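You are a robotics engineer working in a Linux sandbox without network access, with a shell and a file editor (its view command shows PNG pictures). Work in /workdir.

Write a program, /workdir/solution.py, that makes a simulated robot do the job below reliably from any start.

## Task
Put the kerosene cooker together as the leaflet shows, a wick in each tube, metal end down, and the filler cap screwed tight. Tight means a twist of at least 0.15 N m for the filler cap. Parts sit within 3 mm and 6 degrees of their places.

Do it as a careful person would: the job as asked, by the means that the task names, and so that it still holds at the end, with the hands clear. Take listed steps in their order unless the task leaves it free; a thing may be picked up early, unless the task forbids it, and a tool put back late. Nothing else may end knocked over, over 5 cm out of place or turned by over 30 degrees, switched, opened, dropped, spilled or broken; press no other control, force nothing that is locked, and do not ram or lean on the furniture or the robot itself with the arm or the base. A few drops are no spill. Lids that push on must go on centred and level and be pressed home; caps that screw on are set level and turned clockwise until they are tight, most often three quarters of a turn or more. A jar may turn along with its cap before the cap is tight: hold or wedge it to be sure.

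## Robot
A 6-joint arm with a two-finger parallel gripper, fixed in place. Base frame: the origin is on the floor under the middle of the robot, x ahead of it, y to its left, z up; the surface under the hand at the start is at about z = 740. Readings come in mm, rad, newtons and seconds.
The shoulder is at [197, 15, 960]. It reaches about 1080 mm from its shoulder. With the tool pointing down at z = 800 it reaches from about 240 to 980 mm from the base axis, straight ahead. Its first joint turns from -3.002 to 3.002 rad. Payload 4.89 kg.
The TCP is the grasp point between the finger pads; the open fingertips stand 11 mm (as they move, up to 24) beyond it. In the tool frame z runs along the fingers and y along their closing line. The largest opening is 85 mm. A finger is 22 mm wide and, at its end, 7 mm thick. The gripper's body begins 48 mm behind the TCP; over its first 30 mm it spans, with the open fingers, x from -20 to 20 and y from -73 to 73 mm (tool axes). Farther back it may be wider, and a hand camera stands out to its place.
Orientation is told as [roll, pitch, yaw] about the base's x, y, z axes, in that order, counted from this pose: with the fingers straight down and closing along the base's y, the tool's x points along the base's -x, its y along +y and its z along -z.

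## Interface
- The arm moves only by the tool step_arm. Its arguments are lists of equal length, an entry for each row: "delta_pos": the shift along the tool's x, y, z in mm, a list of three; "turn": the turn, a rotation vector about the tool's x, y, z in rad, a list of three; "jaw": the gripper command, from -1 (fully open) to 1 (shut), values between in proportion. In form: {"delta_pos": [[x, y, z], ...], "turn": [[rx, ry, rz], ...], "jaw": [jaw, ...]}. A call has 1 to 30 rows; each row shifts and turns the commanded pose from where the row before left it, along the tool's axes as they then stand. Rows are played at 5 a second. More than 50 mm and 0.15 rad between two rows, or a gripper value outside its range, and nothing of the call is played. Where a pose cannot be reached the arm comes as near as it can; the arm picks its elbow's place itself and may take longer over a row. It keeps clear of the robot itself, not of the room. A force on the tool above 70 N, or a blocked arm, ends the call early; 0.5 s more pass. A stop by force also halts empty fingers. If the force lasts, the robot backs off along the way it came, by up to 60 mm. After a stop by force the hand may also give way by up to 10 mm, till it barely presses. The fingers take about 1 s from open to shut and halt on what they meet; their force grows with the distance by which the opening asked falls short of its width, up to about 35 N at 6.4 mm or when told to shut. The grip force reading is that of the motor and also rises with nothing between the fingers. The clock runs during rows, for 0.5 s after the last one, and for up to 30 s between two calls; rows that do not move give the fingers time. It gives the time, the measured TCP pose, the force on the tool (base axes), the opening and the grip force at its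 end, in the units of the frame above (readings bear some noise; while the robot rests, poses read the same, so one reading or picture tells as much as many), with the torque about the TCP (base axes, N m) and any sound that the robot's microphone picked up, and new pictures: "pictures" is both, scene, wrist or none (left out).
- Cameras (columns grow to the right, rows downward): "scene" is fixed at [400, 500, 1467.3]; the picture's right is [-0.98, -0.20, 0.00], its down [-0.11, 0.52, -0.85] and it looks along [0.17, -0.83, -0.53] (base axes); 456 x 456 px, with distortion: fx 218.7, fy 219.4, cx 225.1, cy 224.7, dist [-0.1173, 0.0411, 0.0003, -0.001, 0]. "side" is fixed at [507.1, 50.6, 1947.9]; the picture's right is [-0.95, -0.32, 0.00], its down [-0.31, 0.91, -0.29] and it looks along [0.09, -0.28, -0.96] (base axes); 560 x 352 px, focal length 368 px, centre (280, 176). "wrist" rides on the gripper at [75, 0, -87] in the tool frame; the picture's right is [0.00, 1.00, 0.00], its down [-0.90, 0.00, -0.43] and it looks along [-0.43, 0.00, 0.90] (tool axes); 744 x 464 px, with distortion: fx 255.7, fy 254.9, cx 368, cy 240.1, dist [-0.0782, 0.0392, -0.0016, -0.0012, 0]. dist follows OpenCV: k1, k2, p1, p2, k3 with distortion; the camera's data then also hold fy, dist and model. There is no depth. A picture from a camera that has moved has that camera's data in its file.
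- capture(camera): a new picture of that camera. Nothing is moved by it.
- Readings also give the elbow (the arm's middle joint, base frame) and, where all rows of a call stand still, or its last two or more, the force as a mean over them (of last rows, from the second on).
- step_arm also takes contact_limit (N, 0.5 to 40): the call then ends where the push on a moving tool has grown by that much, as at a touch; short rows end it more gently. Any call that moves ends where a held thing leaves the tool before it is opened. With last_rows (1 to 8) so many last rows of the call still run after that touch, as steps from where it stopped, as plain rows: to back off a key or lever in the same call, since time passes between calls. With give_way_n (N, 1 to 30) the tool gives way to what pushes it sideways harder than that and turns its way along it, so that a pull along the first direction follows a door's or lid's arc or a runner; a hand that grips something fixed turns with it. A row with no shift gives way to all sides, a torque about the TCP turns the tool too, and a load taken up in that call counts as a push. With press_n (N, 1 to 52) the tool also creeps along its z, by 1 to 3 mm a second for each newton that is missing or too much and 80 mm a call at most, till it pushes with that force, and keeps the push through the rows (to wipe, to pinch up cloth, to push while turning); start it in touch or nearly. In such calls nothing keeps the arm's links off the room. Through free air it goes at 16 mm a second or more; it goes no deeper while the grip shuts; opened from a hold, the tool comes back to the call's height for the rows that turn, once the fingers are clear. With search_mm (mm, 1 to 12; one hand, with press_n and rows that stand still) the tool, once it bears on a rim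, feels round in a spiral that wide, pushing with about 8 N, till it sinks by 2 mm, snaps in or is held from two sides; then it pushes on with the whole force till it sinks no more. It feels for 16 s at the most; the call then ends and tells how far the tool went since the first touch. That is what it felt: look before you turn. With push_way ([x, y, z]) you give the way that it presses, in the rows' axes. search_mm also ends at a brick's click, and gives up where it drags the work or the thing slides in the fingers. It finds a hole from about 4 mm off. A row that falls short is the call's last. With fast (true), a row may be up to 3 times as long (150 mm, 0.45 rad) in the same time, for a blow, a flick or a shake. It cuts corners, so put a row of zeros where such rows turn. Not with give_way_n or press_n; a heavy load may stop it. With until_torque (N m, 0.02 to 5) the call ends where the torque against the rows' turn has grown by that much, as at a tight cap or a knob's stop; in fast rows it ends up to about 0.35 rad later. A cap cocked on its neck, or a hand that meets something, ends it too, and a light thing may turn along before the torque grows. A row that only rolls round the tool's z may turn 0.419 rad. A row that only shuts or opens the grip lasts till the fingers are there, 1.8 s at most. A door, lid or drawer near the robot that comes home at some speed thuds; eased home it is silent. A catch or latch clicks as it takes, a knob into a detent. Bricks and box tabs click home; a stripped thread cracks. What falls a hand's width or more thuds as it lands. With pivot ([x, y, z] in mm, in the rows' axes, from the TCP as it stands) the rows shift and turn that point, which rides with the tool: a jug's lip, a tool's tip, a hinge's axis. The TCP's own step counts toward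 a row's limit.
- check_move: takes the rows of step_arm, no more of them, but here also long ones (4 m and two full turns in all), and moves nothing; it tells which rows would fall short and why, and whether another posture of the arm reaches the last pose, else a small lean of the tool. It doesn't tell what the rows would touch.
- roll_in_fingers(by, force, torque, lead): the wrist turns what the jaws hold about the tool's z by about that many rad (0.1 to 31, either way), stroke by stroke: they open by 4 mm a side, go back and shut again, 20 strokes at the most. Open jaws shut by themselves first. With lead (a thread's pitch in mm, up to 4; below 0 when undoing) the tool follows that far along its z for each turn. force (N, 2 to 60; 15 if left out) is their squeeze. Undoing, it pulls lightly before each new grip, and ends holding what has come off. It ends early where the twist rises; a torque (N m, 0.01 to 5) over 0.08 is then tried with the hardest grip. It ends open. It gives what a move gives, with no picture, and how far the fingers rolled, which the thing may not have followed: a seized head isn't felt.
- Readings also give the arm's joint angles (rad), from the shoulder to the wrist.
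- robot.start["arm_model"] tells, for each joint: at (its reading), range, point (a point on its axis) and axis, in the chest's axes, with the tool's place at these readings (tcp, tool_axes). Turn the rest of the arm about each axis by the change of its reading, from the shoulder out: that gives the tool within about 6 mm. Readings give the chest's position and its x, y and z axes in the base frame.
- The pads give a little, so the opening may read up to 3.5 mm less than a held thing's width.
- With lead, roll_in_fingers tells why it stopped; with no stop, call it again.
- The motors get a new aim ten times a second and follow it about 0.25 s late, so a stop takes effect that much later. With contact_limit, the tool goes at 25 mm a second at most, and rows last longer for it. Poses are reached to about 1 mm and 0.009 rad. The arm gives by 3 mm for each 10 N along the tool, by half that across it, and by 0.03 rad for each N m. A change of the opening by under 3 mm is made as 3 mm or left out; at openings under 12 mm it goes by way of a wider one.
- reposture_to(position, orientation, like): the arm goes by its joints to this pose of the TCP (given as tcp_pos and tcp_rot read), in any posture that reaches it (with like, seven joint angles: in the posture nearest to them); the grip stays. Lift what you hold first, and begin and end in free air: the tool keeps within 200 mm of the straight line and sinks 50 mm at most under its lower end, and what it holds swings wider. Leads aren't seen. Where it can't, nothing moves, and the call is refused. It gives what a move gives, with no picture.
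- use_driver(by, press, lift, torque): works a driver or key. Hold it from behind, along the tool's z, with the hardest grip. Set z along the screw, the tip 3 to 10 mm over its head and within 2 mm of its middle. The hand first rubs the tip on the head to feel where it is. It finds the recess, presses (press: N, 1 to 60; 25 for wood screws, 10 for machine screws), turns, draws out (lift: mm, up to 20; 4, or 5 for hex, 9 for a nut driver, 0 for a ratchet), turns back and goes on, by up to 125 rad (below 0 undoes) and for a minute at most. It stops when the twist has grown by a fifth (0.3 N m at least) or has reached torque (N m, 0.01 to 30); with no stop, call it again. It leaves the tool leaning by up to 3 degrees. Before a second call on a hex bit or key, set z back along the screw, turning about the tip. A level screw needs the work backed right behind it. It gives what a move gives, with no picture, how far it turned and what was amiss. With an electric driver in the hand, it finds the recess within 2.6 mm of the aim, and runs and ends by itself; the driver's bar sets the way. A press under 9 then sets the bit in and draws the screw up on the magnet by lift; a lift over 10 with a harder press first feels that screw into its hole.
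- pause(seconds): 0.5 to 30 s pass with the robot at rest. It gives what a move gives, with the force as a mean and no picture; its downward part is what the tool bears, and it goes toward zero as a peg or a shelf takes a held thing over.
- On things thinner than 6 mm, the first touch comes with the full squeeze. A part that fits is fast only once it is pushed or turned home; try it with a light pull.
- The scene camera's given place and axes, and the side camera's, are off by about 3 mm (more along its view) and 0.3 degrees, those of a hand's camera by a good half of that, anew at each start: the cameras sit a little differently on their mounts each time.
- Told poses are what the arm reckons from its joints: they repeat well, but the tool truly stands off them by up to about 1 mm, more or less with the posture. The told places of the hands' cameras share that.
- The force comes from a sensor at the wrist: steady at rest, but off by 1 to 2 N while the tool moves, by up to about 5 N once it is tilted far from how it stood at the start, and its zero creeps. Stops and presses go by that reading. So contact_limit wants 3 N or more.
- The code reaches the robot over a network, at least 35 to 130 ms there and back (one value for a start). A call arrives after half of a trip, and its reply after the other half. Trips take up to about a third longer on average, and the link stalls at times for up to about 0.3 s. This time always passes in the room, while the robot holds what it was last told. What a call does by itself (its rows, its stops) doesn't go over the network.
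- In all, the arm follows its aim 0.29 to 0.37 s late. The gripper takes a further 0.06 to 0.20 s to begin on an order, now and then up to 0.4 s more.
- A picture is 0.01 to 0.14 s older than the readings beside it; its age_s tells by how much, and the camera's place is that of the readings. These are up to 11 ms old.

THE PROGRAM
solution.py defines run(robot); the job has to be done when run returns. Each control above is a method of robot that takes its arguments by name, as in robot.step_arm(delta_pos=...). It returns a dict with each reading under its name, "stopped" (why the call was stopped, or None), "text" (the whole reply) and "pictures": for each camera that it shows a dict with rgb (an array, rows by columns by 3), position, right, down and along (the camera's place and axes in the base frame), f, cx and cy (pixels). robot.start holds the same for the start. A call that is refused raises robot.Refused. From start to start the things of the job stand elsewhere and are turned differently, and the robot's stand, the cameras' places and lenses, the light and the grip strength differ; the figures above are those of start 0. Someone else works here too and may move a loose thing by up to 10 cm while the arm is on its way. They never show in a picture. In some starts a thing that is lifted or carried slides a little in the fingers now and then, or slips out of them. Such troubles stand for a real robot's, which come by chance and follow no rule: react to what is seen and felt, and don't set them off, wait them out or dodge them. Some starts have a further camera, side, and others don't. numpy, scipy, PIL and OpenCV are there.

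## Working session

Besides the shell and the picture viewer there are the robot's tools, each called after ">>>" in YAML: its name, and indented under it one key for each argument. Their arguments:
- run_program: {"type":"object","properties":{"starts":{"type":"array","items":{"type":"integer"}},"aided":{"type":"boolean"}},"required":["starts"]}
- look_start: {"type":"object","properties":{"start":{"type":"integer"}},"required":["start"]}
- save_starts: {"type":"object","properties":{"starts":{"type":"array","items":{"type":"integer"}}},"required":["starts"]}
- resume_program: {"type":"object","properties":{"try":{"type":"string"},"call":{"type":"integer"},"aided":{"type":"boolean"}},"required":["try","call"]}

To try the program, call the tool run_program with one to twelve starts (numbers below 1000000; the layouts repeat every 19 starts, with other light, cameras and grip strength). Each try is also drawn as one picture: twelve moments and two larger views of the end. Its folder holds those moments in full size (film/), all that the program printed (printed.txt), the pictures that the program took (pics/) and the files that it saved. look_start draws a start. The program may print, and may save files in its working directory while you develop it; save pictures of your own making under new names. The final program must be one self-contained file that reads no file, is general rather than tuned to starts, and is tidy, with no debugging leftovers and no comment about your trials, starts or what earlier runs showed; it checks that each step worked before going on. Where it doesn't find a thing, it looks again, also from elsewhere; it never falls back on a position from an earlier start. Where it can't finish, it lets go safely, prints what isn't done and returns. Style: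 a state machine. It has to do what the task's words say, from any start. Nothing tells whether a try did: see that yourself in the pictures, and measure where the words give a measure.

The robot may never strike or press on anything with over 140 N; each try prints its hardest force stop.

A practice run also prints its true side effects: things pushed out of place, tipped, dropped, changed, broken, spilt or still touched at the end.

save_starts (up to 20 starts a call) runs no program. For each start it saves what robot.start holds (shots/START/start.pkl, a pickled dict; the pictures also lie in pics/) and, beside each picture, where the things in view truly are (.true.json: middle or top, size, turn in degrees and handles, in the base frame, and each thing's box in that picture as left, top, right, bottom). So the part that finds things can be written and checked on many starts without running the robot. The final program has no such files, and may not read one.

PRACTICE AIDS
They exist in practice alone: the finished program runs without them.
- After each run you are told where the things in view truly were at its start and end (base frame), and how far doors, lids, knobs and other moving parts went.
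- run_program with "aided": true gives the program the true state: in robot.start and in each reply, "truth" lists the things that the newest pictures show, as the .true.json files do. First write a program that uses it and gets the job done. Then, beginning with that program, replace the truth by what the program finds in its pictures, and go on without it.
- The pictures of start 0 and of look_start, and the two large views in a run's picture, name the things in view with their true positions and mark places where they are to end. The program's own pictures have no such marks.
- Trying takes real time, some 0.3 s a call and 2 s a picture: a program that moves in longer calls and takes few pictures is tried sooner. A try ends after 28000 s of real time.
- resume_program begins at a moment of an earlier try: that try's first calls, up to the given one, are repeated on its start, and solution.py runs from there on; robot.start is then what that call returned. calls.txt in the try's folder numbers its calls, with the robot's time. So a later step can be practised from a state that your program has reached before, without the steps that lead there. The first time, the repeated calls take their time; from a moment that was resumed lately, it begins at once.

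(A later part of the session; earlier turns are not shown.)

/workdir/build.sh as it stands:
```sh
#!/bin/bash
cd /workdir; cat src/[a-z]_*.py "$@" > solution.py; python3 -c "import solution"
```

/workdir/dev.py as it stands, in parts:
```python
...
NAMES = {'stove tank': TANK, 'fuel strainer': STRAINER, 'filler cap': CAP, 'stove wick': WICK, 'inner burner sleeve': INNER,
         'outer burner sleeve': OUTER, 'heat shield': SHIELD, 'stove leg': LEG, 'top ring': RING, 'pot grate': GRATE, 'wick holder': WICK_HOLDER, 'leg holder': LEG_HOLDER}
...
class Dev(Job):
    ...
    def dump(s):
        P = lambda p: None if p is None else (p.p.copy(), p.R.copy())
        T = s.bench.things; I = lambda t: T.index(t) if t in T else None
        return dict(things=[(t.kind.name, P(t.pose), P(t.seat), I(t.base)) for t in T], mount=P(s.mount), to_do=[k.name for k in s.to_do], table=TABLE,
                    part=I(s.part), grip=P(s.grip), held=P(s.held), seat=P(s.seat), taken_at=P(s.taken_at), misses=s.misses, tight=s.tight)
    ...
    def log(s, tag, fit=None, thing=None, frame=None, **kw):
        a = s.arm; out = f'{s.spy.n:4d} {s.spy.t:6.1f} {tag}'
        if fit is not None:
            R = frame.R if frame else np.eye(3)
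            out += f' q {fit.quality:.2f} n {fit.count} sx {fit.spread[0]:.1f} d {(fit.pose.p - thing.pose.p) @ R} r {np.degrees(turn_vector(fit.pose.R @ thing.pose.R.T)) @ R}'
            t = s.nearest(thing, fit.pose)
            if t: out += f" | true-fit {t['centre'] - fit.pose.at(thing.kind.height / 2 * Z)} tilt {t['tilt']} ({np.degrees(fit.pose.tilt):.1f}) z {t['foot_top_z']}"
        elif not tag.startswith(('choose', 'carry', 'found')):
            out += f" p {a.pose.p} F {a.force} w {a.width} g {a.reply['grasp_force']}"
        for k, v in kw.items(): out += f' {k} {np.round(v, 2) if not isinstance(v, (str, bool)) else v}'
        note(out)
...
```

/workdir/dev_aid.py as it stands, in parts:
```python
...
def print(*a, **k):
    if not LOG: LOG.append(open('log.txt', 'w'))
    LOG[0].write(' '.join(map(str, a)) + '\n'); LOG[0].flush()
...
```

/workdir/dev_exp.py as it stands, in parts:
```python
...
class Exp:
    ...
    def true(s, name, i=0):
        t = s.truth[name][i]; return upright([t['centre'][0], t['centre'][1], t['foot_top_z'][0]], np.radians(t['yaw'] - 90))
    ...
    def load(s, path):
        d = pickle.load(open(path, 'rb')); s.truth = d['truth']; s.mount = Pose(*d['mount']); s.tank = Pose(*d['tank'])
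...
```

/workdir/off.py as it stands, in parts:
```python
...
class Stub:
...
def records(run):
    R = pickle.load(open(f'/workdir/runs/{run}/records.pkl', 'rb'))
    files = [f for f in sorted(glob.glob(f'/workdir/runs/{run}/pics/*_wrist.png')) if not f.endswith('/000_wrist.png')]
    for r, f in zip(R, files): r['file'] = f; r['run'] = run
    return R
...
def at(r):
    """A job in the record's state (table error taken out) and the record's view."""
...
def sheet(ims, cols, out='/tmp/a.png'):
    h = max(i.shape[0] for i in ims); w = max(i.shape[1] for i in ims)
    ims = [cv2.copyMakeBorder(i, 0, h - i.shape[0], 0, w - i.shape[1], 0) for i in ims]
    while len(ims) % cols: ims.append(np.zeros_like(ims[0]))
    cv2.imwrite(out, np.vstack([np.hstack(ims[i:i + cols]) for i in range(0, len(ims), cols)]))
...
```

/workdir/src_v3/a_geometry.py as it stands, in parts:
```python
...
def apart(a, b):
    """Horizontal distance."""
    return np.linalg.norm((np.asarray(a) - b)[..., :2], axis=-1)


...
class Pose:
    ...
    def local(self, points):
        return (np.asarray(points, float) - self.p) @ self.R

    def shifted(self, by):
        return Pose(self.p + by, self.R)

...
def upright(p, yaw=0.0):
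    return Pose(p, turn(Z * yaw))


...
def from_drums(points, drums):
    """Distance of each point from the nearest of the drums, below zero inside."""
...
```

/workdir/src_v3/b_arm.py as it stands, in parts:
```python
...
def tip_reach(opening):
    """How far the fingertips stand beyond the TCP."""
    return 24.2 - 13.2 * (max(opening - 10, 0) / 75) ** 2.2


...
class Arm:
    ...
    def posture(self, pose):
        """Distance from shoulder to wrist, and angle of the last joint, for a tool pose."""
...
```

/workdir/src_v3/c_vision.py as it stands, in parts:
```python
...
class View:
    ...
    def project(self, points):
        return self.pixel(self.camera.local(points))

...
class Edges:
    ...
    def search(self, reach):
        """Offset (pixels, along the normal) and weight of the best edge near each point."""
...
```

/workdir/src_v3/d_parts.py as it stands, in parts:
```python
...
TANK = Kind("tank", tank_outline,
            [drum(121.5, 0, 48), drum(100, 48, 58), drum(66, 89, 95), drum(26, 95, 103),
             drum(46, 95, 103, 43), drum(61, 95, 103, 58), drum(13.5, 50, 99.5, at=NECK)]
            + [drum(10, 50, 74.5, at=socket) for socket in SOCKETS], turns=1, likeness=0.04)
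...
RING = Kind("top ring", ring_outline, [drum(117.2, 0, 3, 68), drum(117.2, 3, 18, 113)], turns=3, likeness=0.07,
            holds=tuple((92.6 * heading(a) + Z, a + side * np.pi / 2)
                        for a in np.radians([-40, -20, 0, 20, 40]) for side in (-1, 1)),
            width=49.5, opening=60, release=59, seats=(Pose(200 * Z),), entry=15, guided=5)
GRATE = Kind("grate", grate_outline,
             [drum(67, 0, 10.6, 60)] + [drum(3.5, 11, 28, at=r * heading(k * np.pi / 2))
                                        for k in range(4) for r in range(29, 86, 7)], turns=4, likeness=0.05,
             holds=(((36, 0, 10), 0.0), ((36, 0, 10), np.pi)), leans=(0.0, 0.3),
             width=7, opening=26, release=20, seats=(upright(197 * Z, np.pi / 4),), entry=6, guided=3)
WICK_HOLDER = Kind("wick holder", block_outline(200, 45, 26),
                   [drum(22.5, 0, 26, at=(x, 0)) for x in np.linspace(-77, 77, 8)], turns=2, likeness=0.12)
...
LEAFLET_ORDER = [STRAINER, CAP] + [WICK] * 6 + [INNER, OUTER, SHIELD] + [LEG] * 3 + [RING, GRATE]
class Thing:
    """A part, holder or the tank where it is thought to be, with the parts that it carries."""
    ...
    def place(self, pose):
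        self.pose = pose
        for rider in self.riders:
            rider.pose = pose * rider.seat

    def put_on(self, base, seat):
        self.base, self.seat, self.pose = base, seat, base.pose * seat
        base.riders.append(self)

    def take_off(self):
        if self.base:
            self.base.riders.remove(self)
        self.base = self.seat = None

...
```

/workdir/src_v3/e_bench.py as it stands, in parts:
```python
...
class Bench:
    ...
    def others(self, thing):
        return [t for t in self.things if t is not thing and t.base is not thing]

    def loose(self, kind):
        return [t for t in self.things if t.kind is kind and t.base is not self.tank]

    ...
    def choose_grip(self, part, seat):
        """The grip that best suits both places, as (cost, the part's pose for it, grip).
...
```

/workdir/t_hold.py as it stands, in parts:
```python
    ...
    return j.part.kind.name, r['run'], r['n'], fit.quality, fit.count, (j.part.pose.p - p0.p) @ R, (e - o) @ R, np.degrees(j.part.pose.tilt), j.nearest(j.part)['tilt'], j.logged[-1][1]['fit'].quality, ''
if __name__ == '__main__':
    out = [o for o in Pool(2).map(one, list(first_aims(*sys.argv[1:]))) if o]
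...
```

```bash
cd /workdir && cat > layouts.py <<'E'
# true layouts of the 19 starts, gathered from shots/ and run records
import pickle, glob, json, re, os
out = {}
for d in sorted(glob.glob('/workdir/runs/01[1-4]_*/records.pkl')):
    s = int(re.search(r'start(\d+)', d).group(1))
    try: R = pickle.load(open(d, 'rb'))
    except Exception: continue
    seen = {}
    for r in R[:8]:
        for t in r.get('truth', []): seen[(t['name'], round(t['centre'][0] / 8), round(t['centre'][1] / 8))] = t
    if len(seen) >= len(out.get(s % 19, [])): out[s % 19] = list(seen.values())
for s in range(19):
    if s not in out:
        seen = {}
        for f in glob.glob(f'/workdir/shots/{s}/pics/*.true.json'):
            J = json.load(open(f)); J = J if isinstance(J, list) else J.get('things', J)
            for t in J: seen[(t['name'], round(t['centre'][0] / 8), round(t['centre'][1] / 8))] = t
        out[s] = list(seen.values())
pickle.dump(out, open('/workdir/layouts.pkl', 'wb'))
print({s: len(v) for s, v in sorted(out.items())})
E
python3 layouts.py; cat > t_plan.py <<'E'
from off import *
import time
LAY = pickle.load(open('/workdir/layouts.pkl', 'rb'))
def bench_of(s, shift=(0, 0)):
    j = Dev(Stub()); b = j.bench
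    for t in LAY[s]:
        if t['name'] in NAMES:
            k = NAMES[t['name']]
            th = Thing(k, upright([*t['centre'][:2], t['foot_top_z'][0]], np.radians(t['yaw'] - (0 if k is WICK_HOLDER else 90)))); b.things.append(th)
            if k is TANK: b.tank = th; th.place(th.pose.shifted([*shift, 0]))
    return j
def build_to(j, kind):
    b = j.bench
    for k in LEAFLET_ORDER:
        if k is kind: break
        L = b.loose(k)
        if not L: continue
        n = sum(r.kind is k for r in b.tank.riders)
        L[0].take_off(); L[0].put_on(b.tank, k.seats[n])
if __name__ == '__main__':
  for s in range(19):
    line = f'{s:2d}'
    for kind in (RING, GRATE):
        j = bench_of(s); b = j.bench; build_to(j, kind)
        if not b.loose(kind): line += f' | {kind.name} ?'; continue
        part = b.loose(kind)[0]
        cost, pose, grip = b.choose_grip(part, kind.seats[0])
        line += f' | {kind.name} dist {apart(part.pose.p, j.arm.hub):.0f} cost {cost:.0f}'
        if pose is not None:
            tool = pose * grip; w = np.array(j.arm.posture(tool)[2])
            line += ' wrist %.0f' % min((from_drums(t.pose.local(w), t.kind.drums).min() for t in b.others(part)))
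    print(line, '| tank', apart(b.tank.pose.p, j.arm.hub).round())
E
python3 t_plan.py
```

```text
{0: 17, 1: 18, 2: 17, 3: 18, 4: 17, 5: 17, 6: 17, 7: 17, 8: 17, 9: 17, 10: 17, 11: 17, 12: 17, 13: 17, 14: 17, 15: 17, 16: 17, 17: 17, 18: 17}
 0 | top ring dist 948 cost 30 wrist 121 | grate dist 859 cost 6 wrist 334 | tank 771.0
 1 | top ring dist 880 cost 28 wrist 225 | grate dist 828 cost 7 wrist 268 | tank 740.0
 2 | top ring dist 940 cost 34 wrist 88 | grate dist 856 cost 5 wrist 228 | tank 791.0
 3 | top ring dist 886 cost 29 wrist 115 | grate dist 680 cost 6 wrist 277 | tank 657.0
 4 | top ring dist 1003 cost 150 wrist 65 | grate dist 821 cost 4 wrist 259 | tank 772.0
 5 | top ring dist 897 cost 31 wrist 94 | grate dist 713 cost 5 wrist 278 | tank 681.0
 6 | top ring dist 932 cost 31 wrist 123 | grate dist 735 cost 7 wrist 295 | tank 750.0
 7 | top ring dist 988 cost 36 wrist 78 | grate dist 817 cost 7 wrist 210 | tank 766.0
 8 | top ring dist 1017 cost inf | grate dist 835 cost 8 wrist 339 | tank 811.0
 9 | top ring dist 859 cost 30 wrist 133 | grate dist 858 cost 6 wrist 225 | tank 672.0
10 | top ring dist 947 cost 31 wrist 136 | grate dist 823 cost 9 wrist 269 | tank 807.0
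11 | top ring dist 906 cost 28 wrist 128 | grate dist 766 cost 4 wrist 313 | tank 696.0
12 | top ring dist 912 cost 30 wrist 82 | grate dist 788 cost 6 wrist 300 | tank 752.0
13 | top ring dist 997 cost 497 wrist 53 | grate dist 916 cost 10 wrist 227 | tank 799.0
14 | top ring dist 887 cost 27 wrist 83 | grate dist 837 cost 8 wrist 226 | tank 665.0
15 | top ring dist 881 cost 28 wrist 120 | grate dist 877 cost 7 wrist 230 | tank 708.0
16 | top ring dist 1018 cost inf | grate dist 922 cost 5 wrist 311 | tank 831.0
17 | top ring dist 793 cost 28 wrist 138 | grate dist 808 cost 8 wrist 209 | tank 620.0
18 | top ring dist 973 cost 33 wrist 102 | grate dist 841 cost 8 wrist 206 | tank 760.0
```

```bash
cd /workdir && awk '($1>=292 && $1<=335) || $1=="!"' runs/014_start37/log.txt | cut -c1-200; awk '($1>=36 && $1<=62)' runs/014_start37/log.txt | cut -c1-200; cat runs/014_start37/printed.txt | tail -5 | cut -c1-300
```

```text
   ! call 57 step_arm stopped in row 3: it sank and bears again, or is held from two sides; the commanded pose is now the measured o
 293  735.2 down p [ 315.5 -499.9  837.2] F [ 0.3  0.  -1.2] w 24.1 g 0.0 err [ 0.   0.5 -0. ]
 294  737.1 shut p [ 315.5 -499.9  837.2] F [-0.4  0.  -1. ] w 3.7 g 21.4
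 295  738.8 carry cost 353.7 roll -0.06
   ! call 296 step_arm stopped in row 6: the held thing left the tool; the commanded pose is now the measured one
 296  740.8 !! the heat shield slipped out p [ 314.6 -500.7 1037.9] F [ 0.1 -0.1 -0.5] w 0.0 g 20.9
 303  755.3 found heat shield at [ 242.7 -532.7  740. ] by [-134.7  -43.3   -0. ]
 303  755.3 choose heat shield cost 353.9 lean 0.0 roll -0.03
 306  766.5 locate q 0.76 n 225 sx 0.1 d [ 1.  -0.3  0. ] r [-0. -0. -0.] | true-fit [ 0.4 -0.  -0. ] tilt 0 (0.0) z [740.0, 830.0]
 310  774.3 down p [ 181.  -533.3  836.7] F [-0.3  0.1 -0.6] w 24.4 g 0.0 err [ 0.2 -0.3 -0.5]
 311  776.3 shut p [ 180.9 -533.4  836.9] F [-0.2  1.2  0.6] w 3.7 g 21.4
 312  778.0 carry cost 341.99 roll -0.06
   ! call 313 step_arm stopped in row 14: the held thing left the tool; the commanded pose is now the measured one
   ! sound 313 thud
 313  782.0 !! the heat shield slipped out p [ 470.5 -422.5 1037.6] F [-0.2  0.1 -1.5] w 0.0 g 17.9
 320  797.5 found heat shield at [ 386.  -470.5  740. ] by [141.9  62.5  -0. ]
 320  797.5 choose heat shield cost 353.92 lean 0.0 roll -0.04
 323  807.7 locate q 0.62 n 230 sx 0.1 d [-0.6  0.4 -0. ] r [-0.  0.  0.] | true-fit [1.6 0.1 0. ] tilt 0 (0.0) z [740.0, 830.0]
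 325  813.1 down p [ 439.2 -438.9  837.3] F [-0.2 -0.1 -1.2] w 24.4 g 0.1 err [-0.6 -0.2  0.1]
 326  815.0 shut p [ 439.2 -438.9  837.3] F [-0.1 -0.1 -1.2] w 3.7 g 21.4
   ! call 327 step_arm stopped in row 4: the held thing left the tool; the commanded pose is now the measured one
 327  816.7 !! the heat shield slipped out p [ 439.3 -438.3  861.2] F [ 0.1  0.1 -1.7] w 0.0 g 18.2
 334  832.1 found heat shield at [ 385.1 -470.3  740. ] by [0.3 0.1 0. ]
 334  832.1 choose heat shield cost 353.92 lean 0.0 roll -0.04
  36  105.5 shut p [ 661.6 -103.4  786.5] F [-0.3  0.4 -0.2] w 24.1 g 24.3
  37  107.2 carry cost 242.97 roll 0.07
  40  116.1 in hand q 0.68 n 39 sx 0.5 d [-3.4 -0.6 -0.2] r [ 0.1 -0.4  0. ] | true-fit [-0.7  2.   3.4] tilt 1 (0.6) z [857.0, 886.0]
  40  116.1 tank q 0.75 n 398 sx 0.1 d [ 0.4 -0.   0. ] r [0. 0. 0.] | true-fit [ 0.5  0.6 -0.5] tilt 0 (0.0) z [740.0, 843.0]
  42  118.7 in hand q 0.64 n 40 sx 0.5 d [-0.1 -0.  -0.2] r [-0.3 -0.3 -0. ] | true-fit [-0.6  2.6  2.9] tilt 1 (0.5) z [847.0, 877.0]
  42  118.7 tank q 0.69 n 370 sx 0.1 d [ 0.1 -0.2 -0. ] r [0. 0. 0.] | true-fit [ 0.4  0.8 -0.5] tilt 0 (0.0) z [740.0, 843.0]
  44  122.3 lowered p [ 717.4 -348.3  883.1] F [-0.7 -0.3 -0.3] w 24.1 g 24.7 off [-0.1  0.2 23. ]
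  45  124.5 lowered p [ 717.8 -348.8  882.6] F [ 0.  -0.3 -0.5] w 24.1 g 24.9 off [ 0.6  0.1 22.5]
  45  124.5 confirm p [ 717.8 -348.8  882.6] F [ 0.  -0.3 -0.5] w 24.1 g 24.9 off [ 0.6  0.1 22.5] tilt 0.18
  45  124.5 !! the strainer did not go in p [ 717.8 -348.8  882.6] F [ 0.  -0.3 -0.5] w 24.1 g 24.9
  47  126.3 in hand q 0.77 n 40 sx 0.4 d [-0.1  0.   4. ] r [-0.1  0.1 -0.1] | true-fit [-1.2  2.6  3.4] tilt 4 (0.3) z [853.0, 884.0]
  47  126.3 tank q 0.70 n 385 sx 0.1 d [-0.3  0.2  0. ] r [0. 0. 0.] | true-fit [ 0.7  0.5 -0.5] tilt 0 (0.0) z [740.0, 843.0]
  52  132.8 in hand q 0.76 n 39 sx 0.4 d [ 0.1  0.2 -0. ] r [0.1 0.1 0. ] | true-fit [-2.1  2.3  3.6] tilt 4 (0.5) z [847.0, 879.0]
  52  132.8 tank q 0.69 n 377 sx 0.1 d [ 0.2  0.  -0. ] r [ 0.   0.  -0.1] | true-fit [ 0.5  0.5 -0.5] tilt 0 (0.0) z [740.0, 843.0]
  55  137.9 lowered p [ 716.3 -348.5  882.9] F [-0.6  0.  -0.1] w 24.1 g 25.2 off [-0.1 -0.5 22.4]
  56  140.0 lowered p [ 716.9 -348.7  882.3] F [ 0.2 -0.4 -0.1] w 24.1 g 24.8 off [ 0.5 -0.2 21.8]
  57  153.9 searched p [ 715.7 -351.1  864. ] F [0.3 0.1 0.7] w 23.7 g 24.2 off [ 1.9 -2.4  3.5] text stopped in row 3: it sank and bears again, or is held from two sides; the commanded pose is now th
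  57  153.9 confirm p [ 715.7 -351.1  864. ] F [0.3 0.1 0.7] w 23.7 g 24.2 off [ 1.9 -2.4  3.5] tilt 1.26
  60  158.0 tank q 0.66 n 398 sx 0.1 d [ 0.1 -0.3 -0. ] r [ 0.  0. -0.] | true-fit [ 0.4  0.8 -0.5] tilt 0 (0.0) z [740.0, 843.0]
  60  158.0 check q 0.67 n 51 sx 0.5 d [-0.1 -0.3  0.1] r [ 0. -0. -0.] | true-fit [ 0.8  1.1 -0.6] tilt 0 (0.1) z [814.0, 843.0]
  60  158.0 choose filler cap cost 258.82 lean 0.0 roll 0.93
The cooker is put together and its filler cap is tight.
```

```bash
cd /workdir && awk '($1>=335 && $1<=356)' runs/014_start37/log.txt | cut -c1-200; for f in runs/01[134]*/log.txt; do n=$(grep -c "left the tool" $f); g=$(grep -m1 " shut " $f | sed 's/.* g //' | cut -d' ' -f1); sl=$(grep "in hand" $f | awk '{print}' | wc -l); echo "$f slips $n grip $g $(grep 'slipped' $f | sed 's/.*!! the //; s/ slipped out//' | cut -c1-40 | tr '\n' ';')"; done
```

```text
 337  842.6 locate q 0.63 n 228 sx 0.1 d [-0.7  0.2  0. ] r [-0.  0.  0.] | true-fit [ 1.5  0.1 -0. ] tilt 0 (0.0) z [740.0, 830.0]
 339  847.3 down p [ 439.  -439.1  836.9] F [-0.2  0.1 -0.7] w 23.7 g 0.1 err [ 0.1 -0.4 -0.3]
 340  849.2 shut p [ 439.  -439.1  837.1] F [ 0.2 -0.3 -0.9] w 3.7 g 21.0
 341  851.0 carry cost 353.89 roll -0.07
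 344  857.9 in hand q 0.89 n 191 sx 1.1 d [0.4 1.2 0.4] r [-0.7 -0.  -0.1] | true-fit [ 1.5  0.5 -0.3] tilt 1 (0.7) z [932.0, 1024.0]
 344  857.9 tank q 0.61 n 417 sx 0.1 d [-0.  -0.2 -0. ] r [-0.   0.   0.2] | true-fit [ 0.8  0.6 -0.5] tilt 0 (0.0) z [740.0, 843.0]
 346  860.1 in hand q 0.87 n 192 sx 1.1 d [ 0.3 -0.  -0.3] r [ 0. -0.  0.] | true-fit [ 1.3  0.6 -0.1] tilt 0 (0.1) z [923.0, 1014.0]
 346  860.1 tank q 0.58 n 421 sx 0.1 d [-0.3  0.2  0. ] r [-0.   0.  -0.2] | true-fit [ 1.1  0.3 -0.5] tilt 0 (0.0) z [740.0, 843.0]
 348  869.9 lowered p [ 793.7 -210.3  932.9] F [ 0.2  0.3 -1.1] w 3.7 g 21.6 off [-0.8 -0.8  1.3]
 349  869.9 in hand q 0.77 n 137 sx 1.1 d [-0.1  0.2  0.2] r [-0.1 -0.1 -0. ] | true-fit [ 1.1 -0.3 -1.1] tilt 0 (0.3) z [835.0, 926.0]
 349  869.9 tank q 0.67 n 442 sx 0.1 d [ 0.1 -0.2 -0. ] r [0.  0.  0.1] | true-fit [ 0.9  0.5 -0.5] tilt 0 (0.0) z [740.0, 843.0]
 349  869.9 confirm p [ 793.7 -210.3  932.9] F [ 0.2  0.3 -1.1] w 3.7 g 21.6 off [-0.9 -0.4  1.1] tilt 0.29
 352  873.4 tank q 0.49 n 710 sx 0.1 d [-0.4 -0.3  0. ] r [ 0.  -0.  -0.3] | true-fit [ 1.3  0.8 -0.5] tilt 0 (0.0) z [740.0, 843.0]
 352  873.4 check q 0.77 n 164 sx 0.3 d [-0.6 -0.1  0.4] r [-0.2  0.   0. ] | true-fit [ 1.8 -0.2 -0.4] tilt 0 (0.2) z [835.0, 925.0]
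 352  873.4 choose leg cost 20.36 lean 0.0 roll -0.45
 355  880.0 locate q 0.81 n 132 sx 0.5 d [0.  0.6 0. ] r [ 0.  0. -0.] | true-fit [0.8 0.4 0. ] tilt 0 (0.0) z [750.0, 906.0]
runs/011_start0/log.txt slips 2 grip  
runs/011_start1/log.txt slips 0 grip  
runs/011_start2/log.txt slips 0 grip  
runs/011_start3/log.txt slips 6 grip  
runs/011_start4/log.txt slips 0 grip  
runs/011_start5/log.txt slips 0 grip  
runs/011_start6/log.txt slips 0 grip  
runs/011_start7/log.txt slips 2 grip  
runs/013_start1/log.txt slips 0 grip 43.5 
runs/013_start10/log.txt slips 1 grip 23.7 
runs/013_start12/log.txt slips 0 grip 25.1 
runs/013_start13/log.txt slips 0 grip 38.9 
runs/013_start16/log.txt slips 1 grip 42.8 outer sleeve p [ 542.8 -354.4  986.5] F ;
runs/013_start3/log.txt slips 1 grip 19.6 outer sleeve p [ 392.3 -321.2 1026.1] F ;
runs/013_start5/log.txt slips 0 grip 43.6 
runs/013_start7/log.txt slips 0 grip 20.2 
runs/014_start19/log.txt slips 0 grip 37.4 
runs/014_start21/log.txt slips 0 grip 39.6 
runs/014_start23/log.txt slips 0 grip 41.2 
runs/014_start25/log.txt slips 0 grip  
runs/014_start27/log.txt slips 0 grip 28.9 
runs/014_start28/log.txt slips 0 grip  
runs/014_start30/log.txt slips 0 grip 25.4 
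runs/014_start33/log.txt slips 0 grip  
runs/014_start35/log.txt slips 0 grip 24.9 
runs/014_start36/log.txt slips 0 grip 24.8 
runs/014_start37/log.txt slips 3 grip 24.3 heat shield p [ 314.6 -500.7 1037.9] F [;heat shield p [ 470.5 -422.5 1037.6] F [;heat shield p [ 439.3 -438.3  861.2] F [;
```

View /workdir/runs/014_start37/film.png

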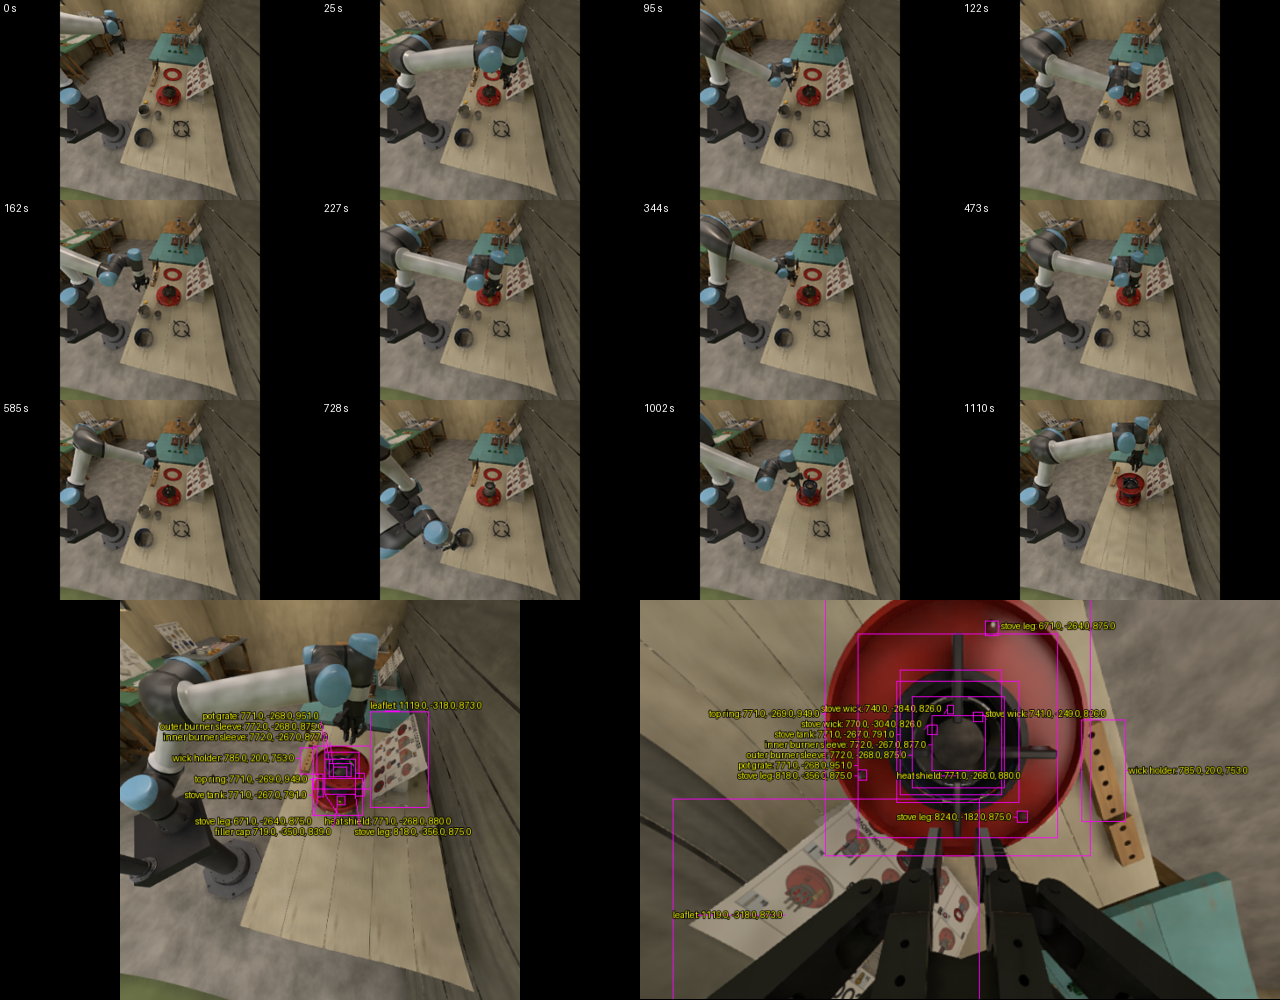

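```bash
cd /workdir && cat > t_sl.py <<'E'
import glob, re, sys
import numpy as np
for f in sorted(sum((glob.glob(f'runs/{k}*/log.txt') for k in sys.argv[1:]), [])):
    L = open(f).read().split('\n'); name = None; first = False; out = []; g = None
    for l in L:
        m = re.search(r'choose (.*) cost', l)
        if m: name = m.group(1)
        if ' shut ' in l and g is None: g = l.split(' g ')[1].split()[0]
        if ' carry ' in l: first = True
        if 'in hand' in l and first:
            first = False
            d = np.array(re.search(r' d \[(.*?)\]', l).group(1).split(), float)
            t = re.search(r'true-fit \[(.*?)\]', l); tz = float(t.group(1).split()[2]) if t else 0
            r = np.array(re.search(r' r \[(.*?)\]', l).group(1).split(), float)
            if abs(d[0]) > 2.6 or abs(d[2] - tz) > 3.2 or np.abs(r).max() > 2: out.append(f'{name[:5]}({d[0]:.0f},{d[2]-tz:.0f},r{np.abs(r).max():.0f})')
        if 'left the tool' in l: out.append('OUT:' + name[:5])
    if g: print(f[5:-8], g, ' '.join(out))
E
python3 t_sl.py 013 014; grep -B3 -A1 "left the tool" runs/011_start[037]/log.txt | cut -c1-170 | head -50
```

```text
013_start1 43.5 strai(-9,-10,r0)
013_start10 23.7 OUT:top r
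013_start12 25.1 strai(-1,-4,r0) fille(-7,-9,r1)
013_start13 38.9 outer(2,10,r0)
013_start16 42.8 fille(-3,0,r0) OUT:outer heat (4,9,r2)
013_start3 19.6 wick(1,4,r0) wick(1,3,r2) OUT:outer outer(-5,6,r1) outer(2,14,r0)
013_start5 43.6 wick(-1,-0,r2) inner(-0,-4,r1) inner(-0,-4,r0)
013_start7 20.2 strai(-0,-4,r0) fille(2,-4,r1) wick(0,-5,r0) wick(0,-4,r0) wick(1,-4,r1) wick(-0,-4,r1) wick(0,-4,r0) wick(3,-4,r0) inner(-0,-6,r1) heat (-1,-4,r0) leg(1,-4,r0) top r(-0,-3,r1) top r(-0,-4,r0)
014_start19 37.4 heat (1,7,r1)
014_start21 39.6 wick(3,0,r1)
014_start23 41.2 
014_start27 28.9 
014_start30 25.4 wick(-6,-1,r1)
014_start35 24.9 
014_start36 24.8 
014_start37 24.3 strai(-3,-4,r0) fille(-0,4,r1) wick(-8,2,r1) OUT:heat  OUT:heat  OUT:heat  leg(-3,-0,r1)
runs/011_start0/log.txt- 208  430.9 down p [835.4  10.8 880.8] F [-0.1 -0.3  0.1] T [0.02 0.02 0.01] w 29.9 err [ 0.02  0.98 -0.73] touched False
runs/011_start0/log.txt- 209  432.6 shut p [835.4  10.8 880.8] F [ 0.4 -0.7  0. ] T [0.01 0.08 0.01] w 13.6
runs/011_start0/log.txt- 209  432.6 route gap 33.84 z 1090.09
runs/011_start0/log.txt:   !! call 210 step_arm stopped in row 5: the held thing left the tool; the commanded pose is now the measured one
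runs/011_start0/log.txt: 210  434.5 !! DROPPED leg p [ 835.5   10.4 1024.4] F [ 0.4 -0.2 -0.4] T [ 0.    0.05 -0.02] w 0.0 at [839.41  11.32 893.63] frm [839.48  10.69 75
runs/011_start0/log.txt- 213  439.5 route gap 45.0 z 1024.4
--
runs/011_start3/log.txt- 177  357.4 down p [ 319.4 -423.3  839.9] F [-0.4 -0.1  0.5] T [ 0.   -0.05  0.01] w 23.9 err [ 0.15 -0.7  -0.52] touched False
runs/011_start3/log.txt- 178  359.1 shut p [ 319.5 -423.3  839.8] F [-0.4 -0.1  0.5] T [-0.1  -0.1   0.02] w 3.6
runs/011_start3/log.txt- 178  359.1 route gap 41.13 z 1059.9
runs/011_start3/log.txt:   !! call 179 step_arm stopped in row 5: the held thing left the tool; the commanded pose is now the measured one
runs/011_start3/log.txt: 179  361.2 !! DROPPED heat shield p [ 319.3 -422.6 1002.4] F [ 0.2 -0.5  0.2] T [0.07 0.02 0.  ] w 0.0 at [ 258.21 -438.41  902.82] frm [ 258.4  
runs/011_start3/log.txt- 182  366.1 route gap 45.0 z 1002.4
--
runs/011_start3/log.txt- 223  447.5 down p [831.2 190.6 883.2] F [-0.1  0.2  0.5] T [-0.01  0.   -0.02] w 30.0 err [-0.69  0.35  0.99] touched False
runs/011_start3/log.txt- 224  449.1 shut p [831.2 190.6 882.9] F [-0.3  0.3  0.4] T [-0.02 -0.03 -0.02] w 14.1
runs/011_start3/log.txt- 224  449.1 route gap 25.08 z 993.03
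runs/011_start3/log.txt:   !! call 225 step_arm stopped in row 5: the held thing left the tool; the commanded pose is now the measured one
runs/011_start3/log.txt: 225  450.7 !! DROPPED leg p [829.7 187.3 993.5] F [-0.2  0.1  0.8] T [ 0.   -0.03 -0.03] w 0.0 at [828.43 187.3  860.63] frm [830.49 189.97 750.0
runs/011_start3/log.txt- 228  455.6 route gap 45.0 z 993.5
--
runs/011_start3/log.txt- 269  549.6 down p [930.9 140.4 767.9] F [-0.7 -0.1  1.7] T [ 0.01 -0.12 -0.01] w 26.9 err [ 0.42  0.23 -0.34] touched False
runs/011_start3/log.txt- 270  551.3 shut p [931.  140.5 768.4] F [-0.7  0.3  3.8] T [-0.03 -0.01  0.08] w 3.6
runs/011_start3/log.txt- 270  551.3 route gap 27.39 z 1009.57
runs/011_start3/log.txt:   !! call 271 step_arm stopped in row 9: the held thing left the tool; the commanded pose is now the measured one
runs/011_start3/log.txt: 271  554.0 !! DROPPED top ring p [ 883.1   77.2 1008.8] F [0.  0.1 0.3] T [-0.01  0.   -0.02] w 0.0 at [873.32 -37.07 979.02] frm [946.47  26.29 
runs/011_start3/log.txt- 274  558.8 route gap 45.0 z 1008.8
--
runs/011_start7/log.txt- 232  482.1 down p [951.   47.8 768. ] F [-0.7  0.   2.5] T [-0.01 -0.06  0.  ] w 26.9 err [-0.35 -0.19  0.56] touched False
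runs/011_start7/log.txt- 233  483.8 shut p [951.1  48.3 768.3] F [-0.8  0.9  3.2] T [-0.02 -0.14  0.12] w 3.2
runs/011_start7/log.txt- 233  483.8 route gap 27.01 z 1008.81
runs/011_start7/log.txt:   !! call 234 step_arm stopped in row 16: the held thing left the tool; the commanded pose is now the measured one
runs/011_start7/log.txt: 234  487.6 !! DROPPED top ring p [789.2 -71.7 998.5] F [-0.1  0.1  0.7] T [ 0.    0.   -0.01] w 0.0 at [ 804.2  -185.51  968.6 ] frm [1048.87  -1
runs/011_start7/log.txt- 237  492.6 route gap 45.0 z 998.5
```

```bash
cd /workdir && cat > t_fing.py <<'E'
from off import *
R = records('014_start37')
ims = []
for r in [r for r in R if r['n'] in (334, 337, 353)][:1] + [r for r in R if r['n'] == 337]:
    j, v = at(r); w = r['width']; tip = tip_reach(w)
    S = 5
    im = (255 * (v.rgb[..., ::-1] / 255) ** (1 / 2.0)).astype(np.uint8); im = cv2.resize(im, None, fx=S, fy=S, interpolation=cv2.INTER_CUBIC)
    for back in (0, 10, 20, 30, 38):
        for t in (0, 7, 10, 13):
            for s in (-1, 1):
                uv = v.project(v.tool.at([11, s * (w / 2 + t), tip - back]))
                cv2.circle(im, tuple(((uv + .5) * S).astype(int)), 2, (0, 255, 0) if t in (0, 10) else (0, 0, 255), -1)
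    c = v.project(v.tool.at([11, 0, tip - 20])); print(r['n'], w, c)
    x0 = int((c[0] - (60 + w * 1.1)) * S); x1 = int((c[0] + (60 + w * 1.1)) * S)
    ims.append(im[int((c[1] - 45) * S):int((c[1] + 60) * S), x0:x1])
sheet(ims[-1:], 1)
E
python3 t_fing.py
```

```text
334 85.1 [370.7 306.5]
337 23.7 [372.3 284.9]
```

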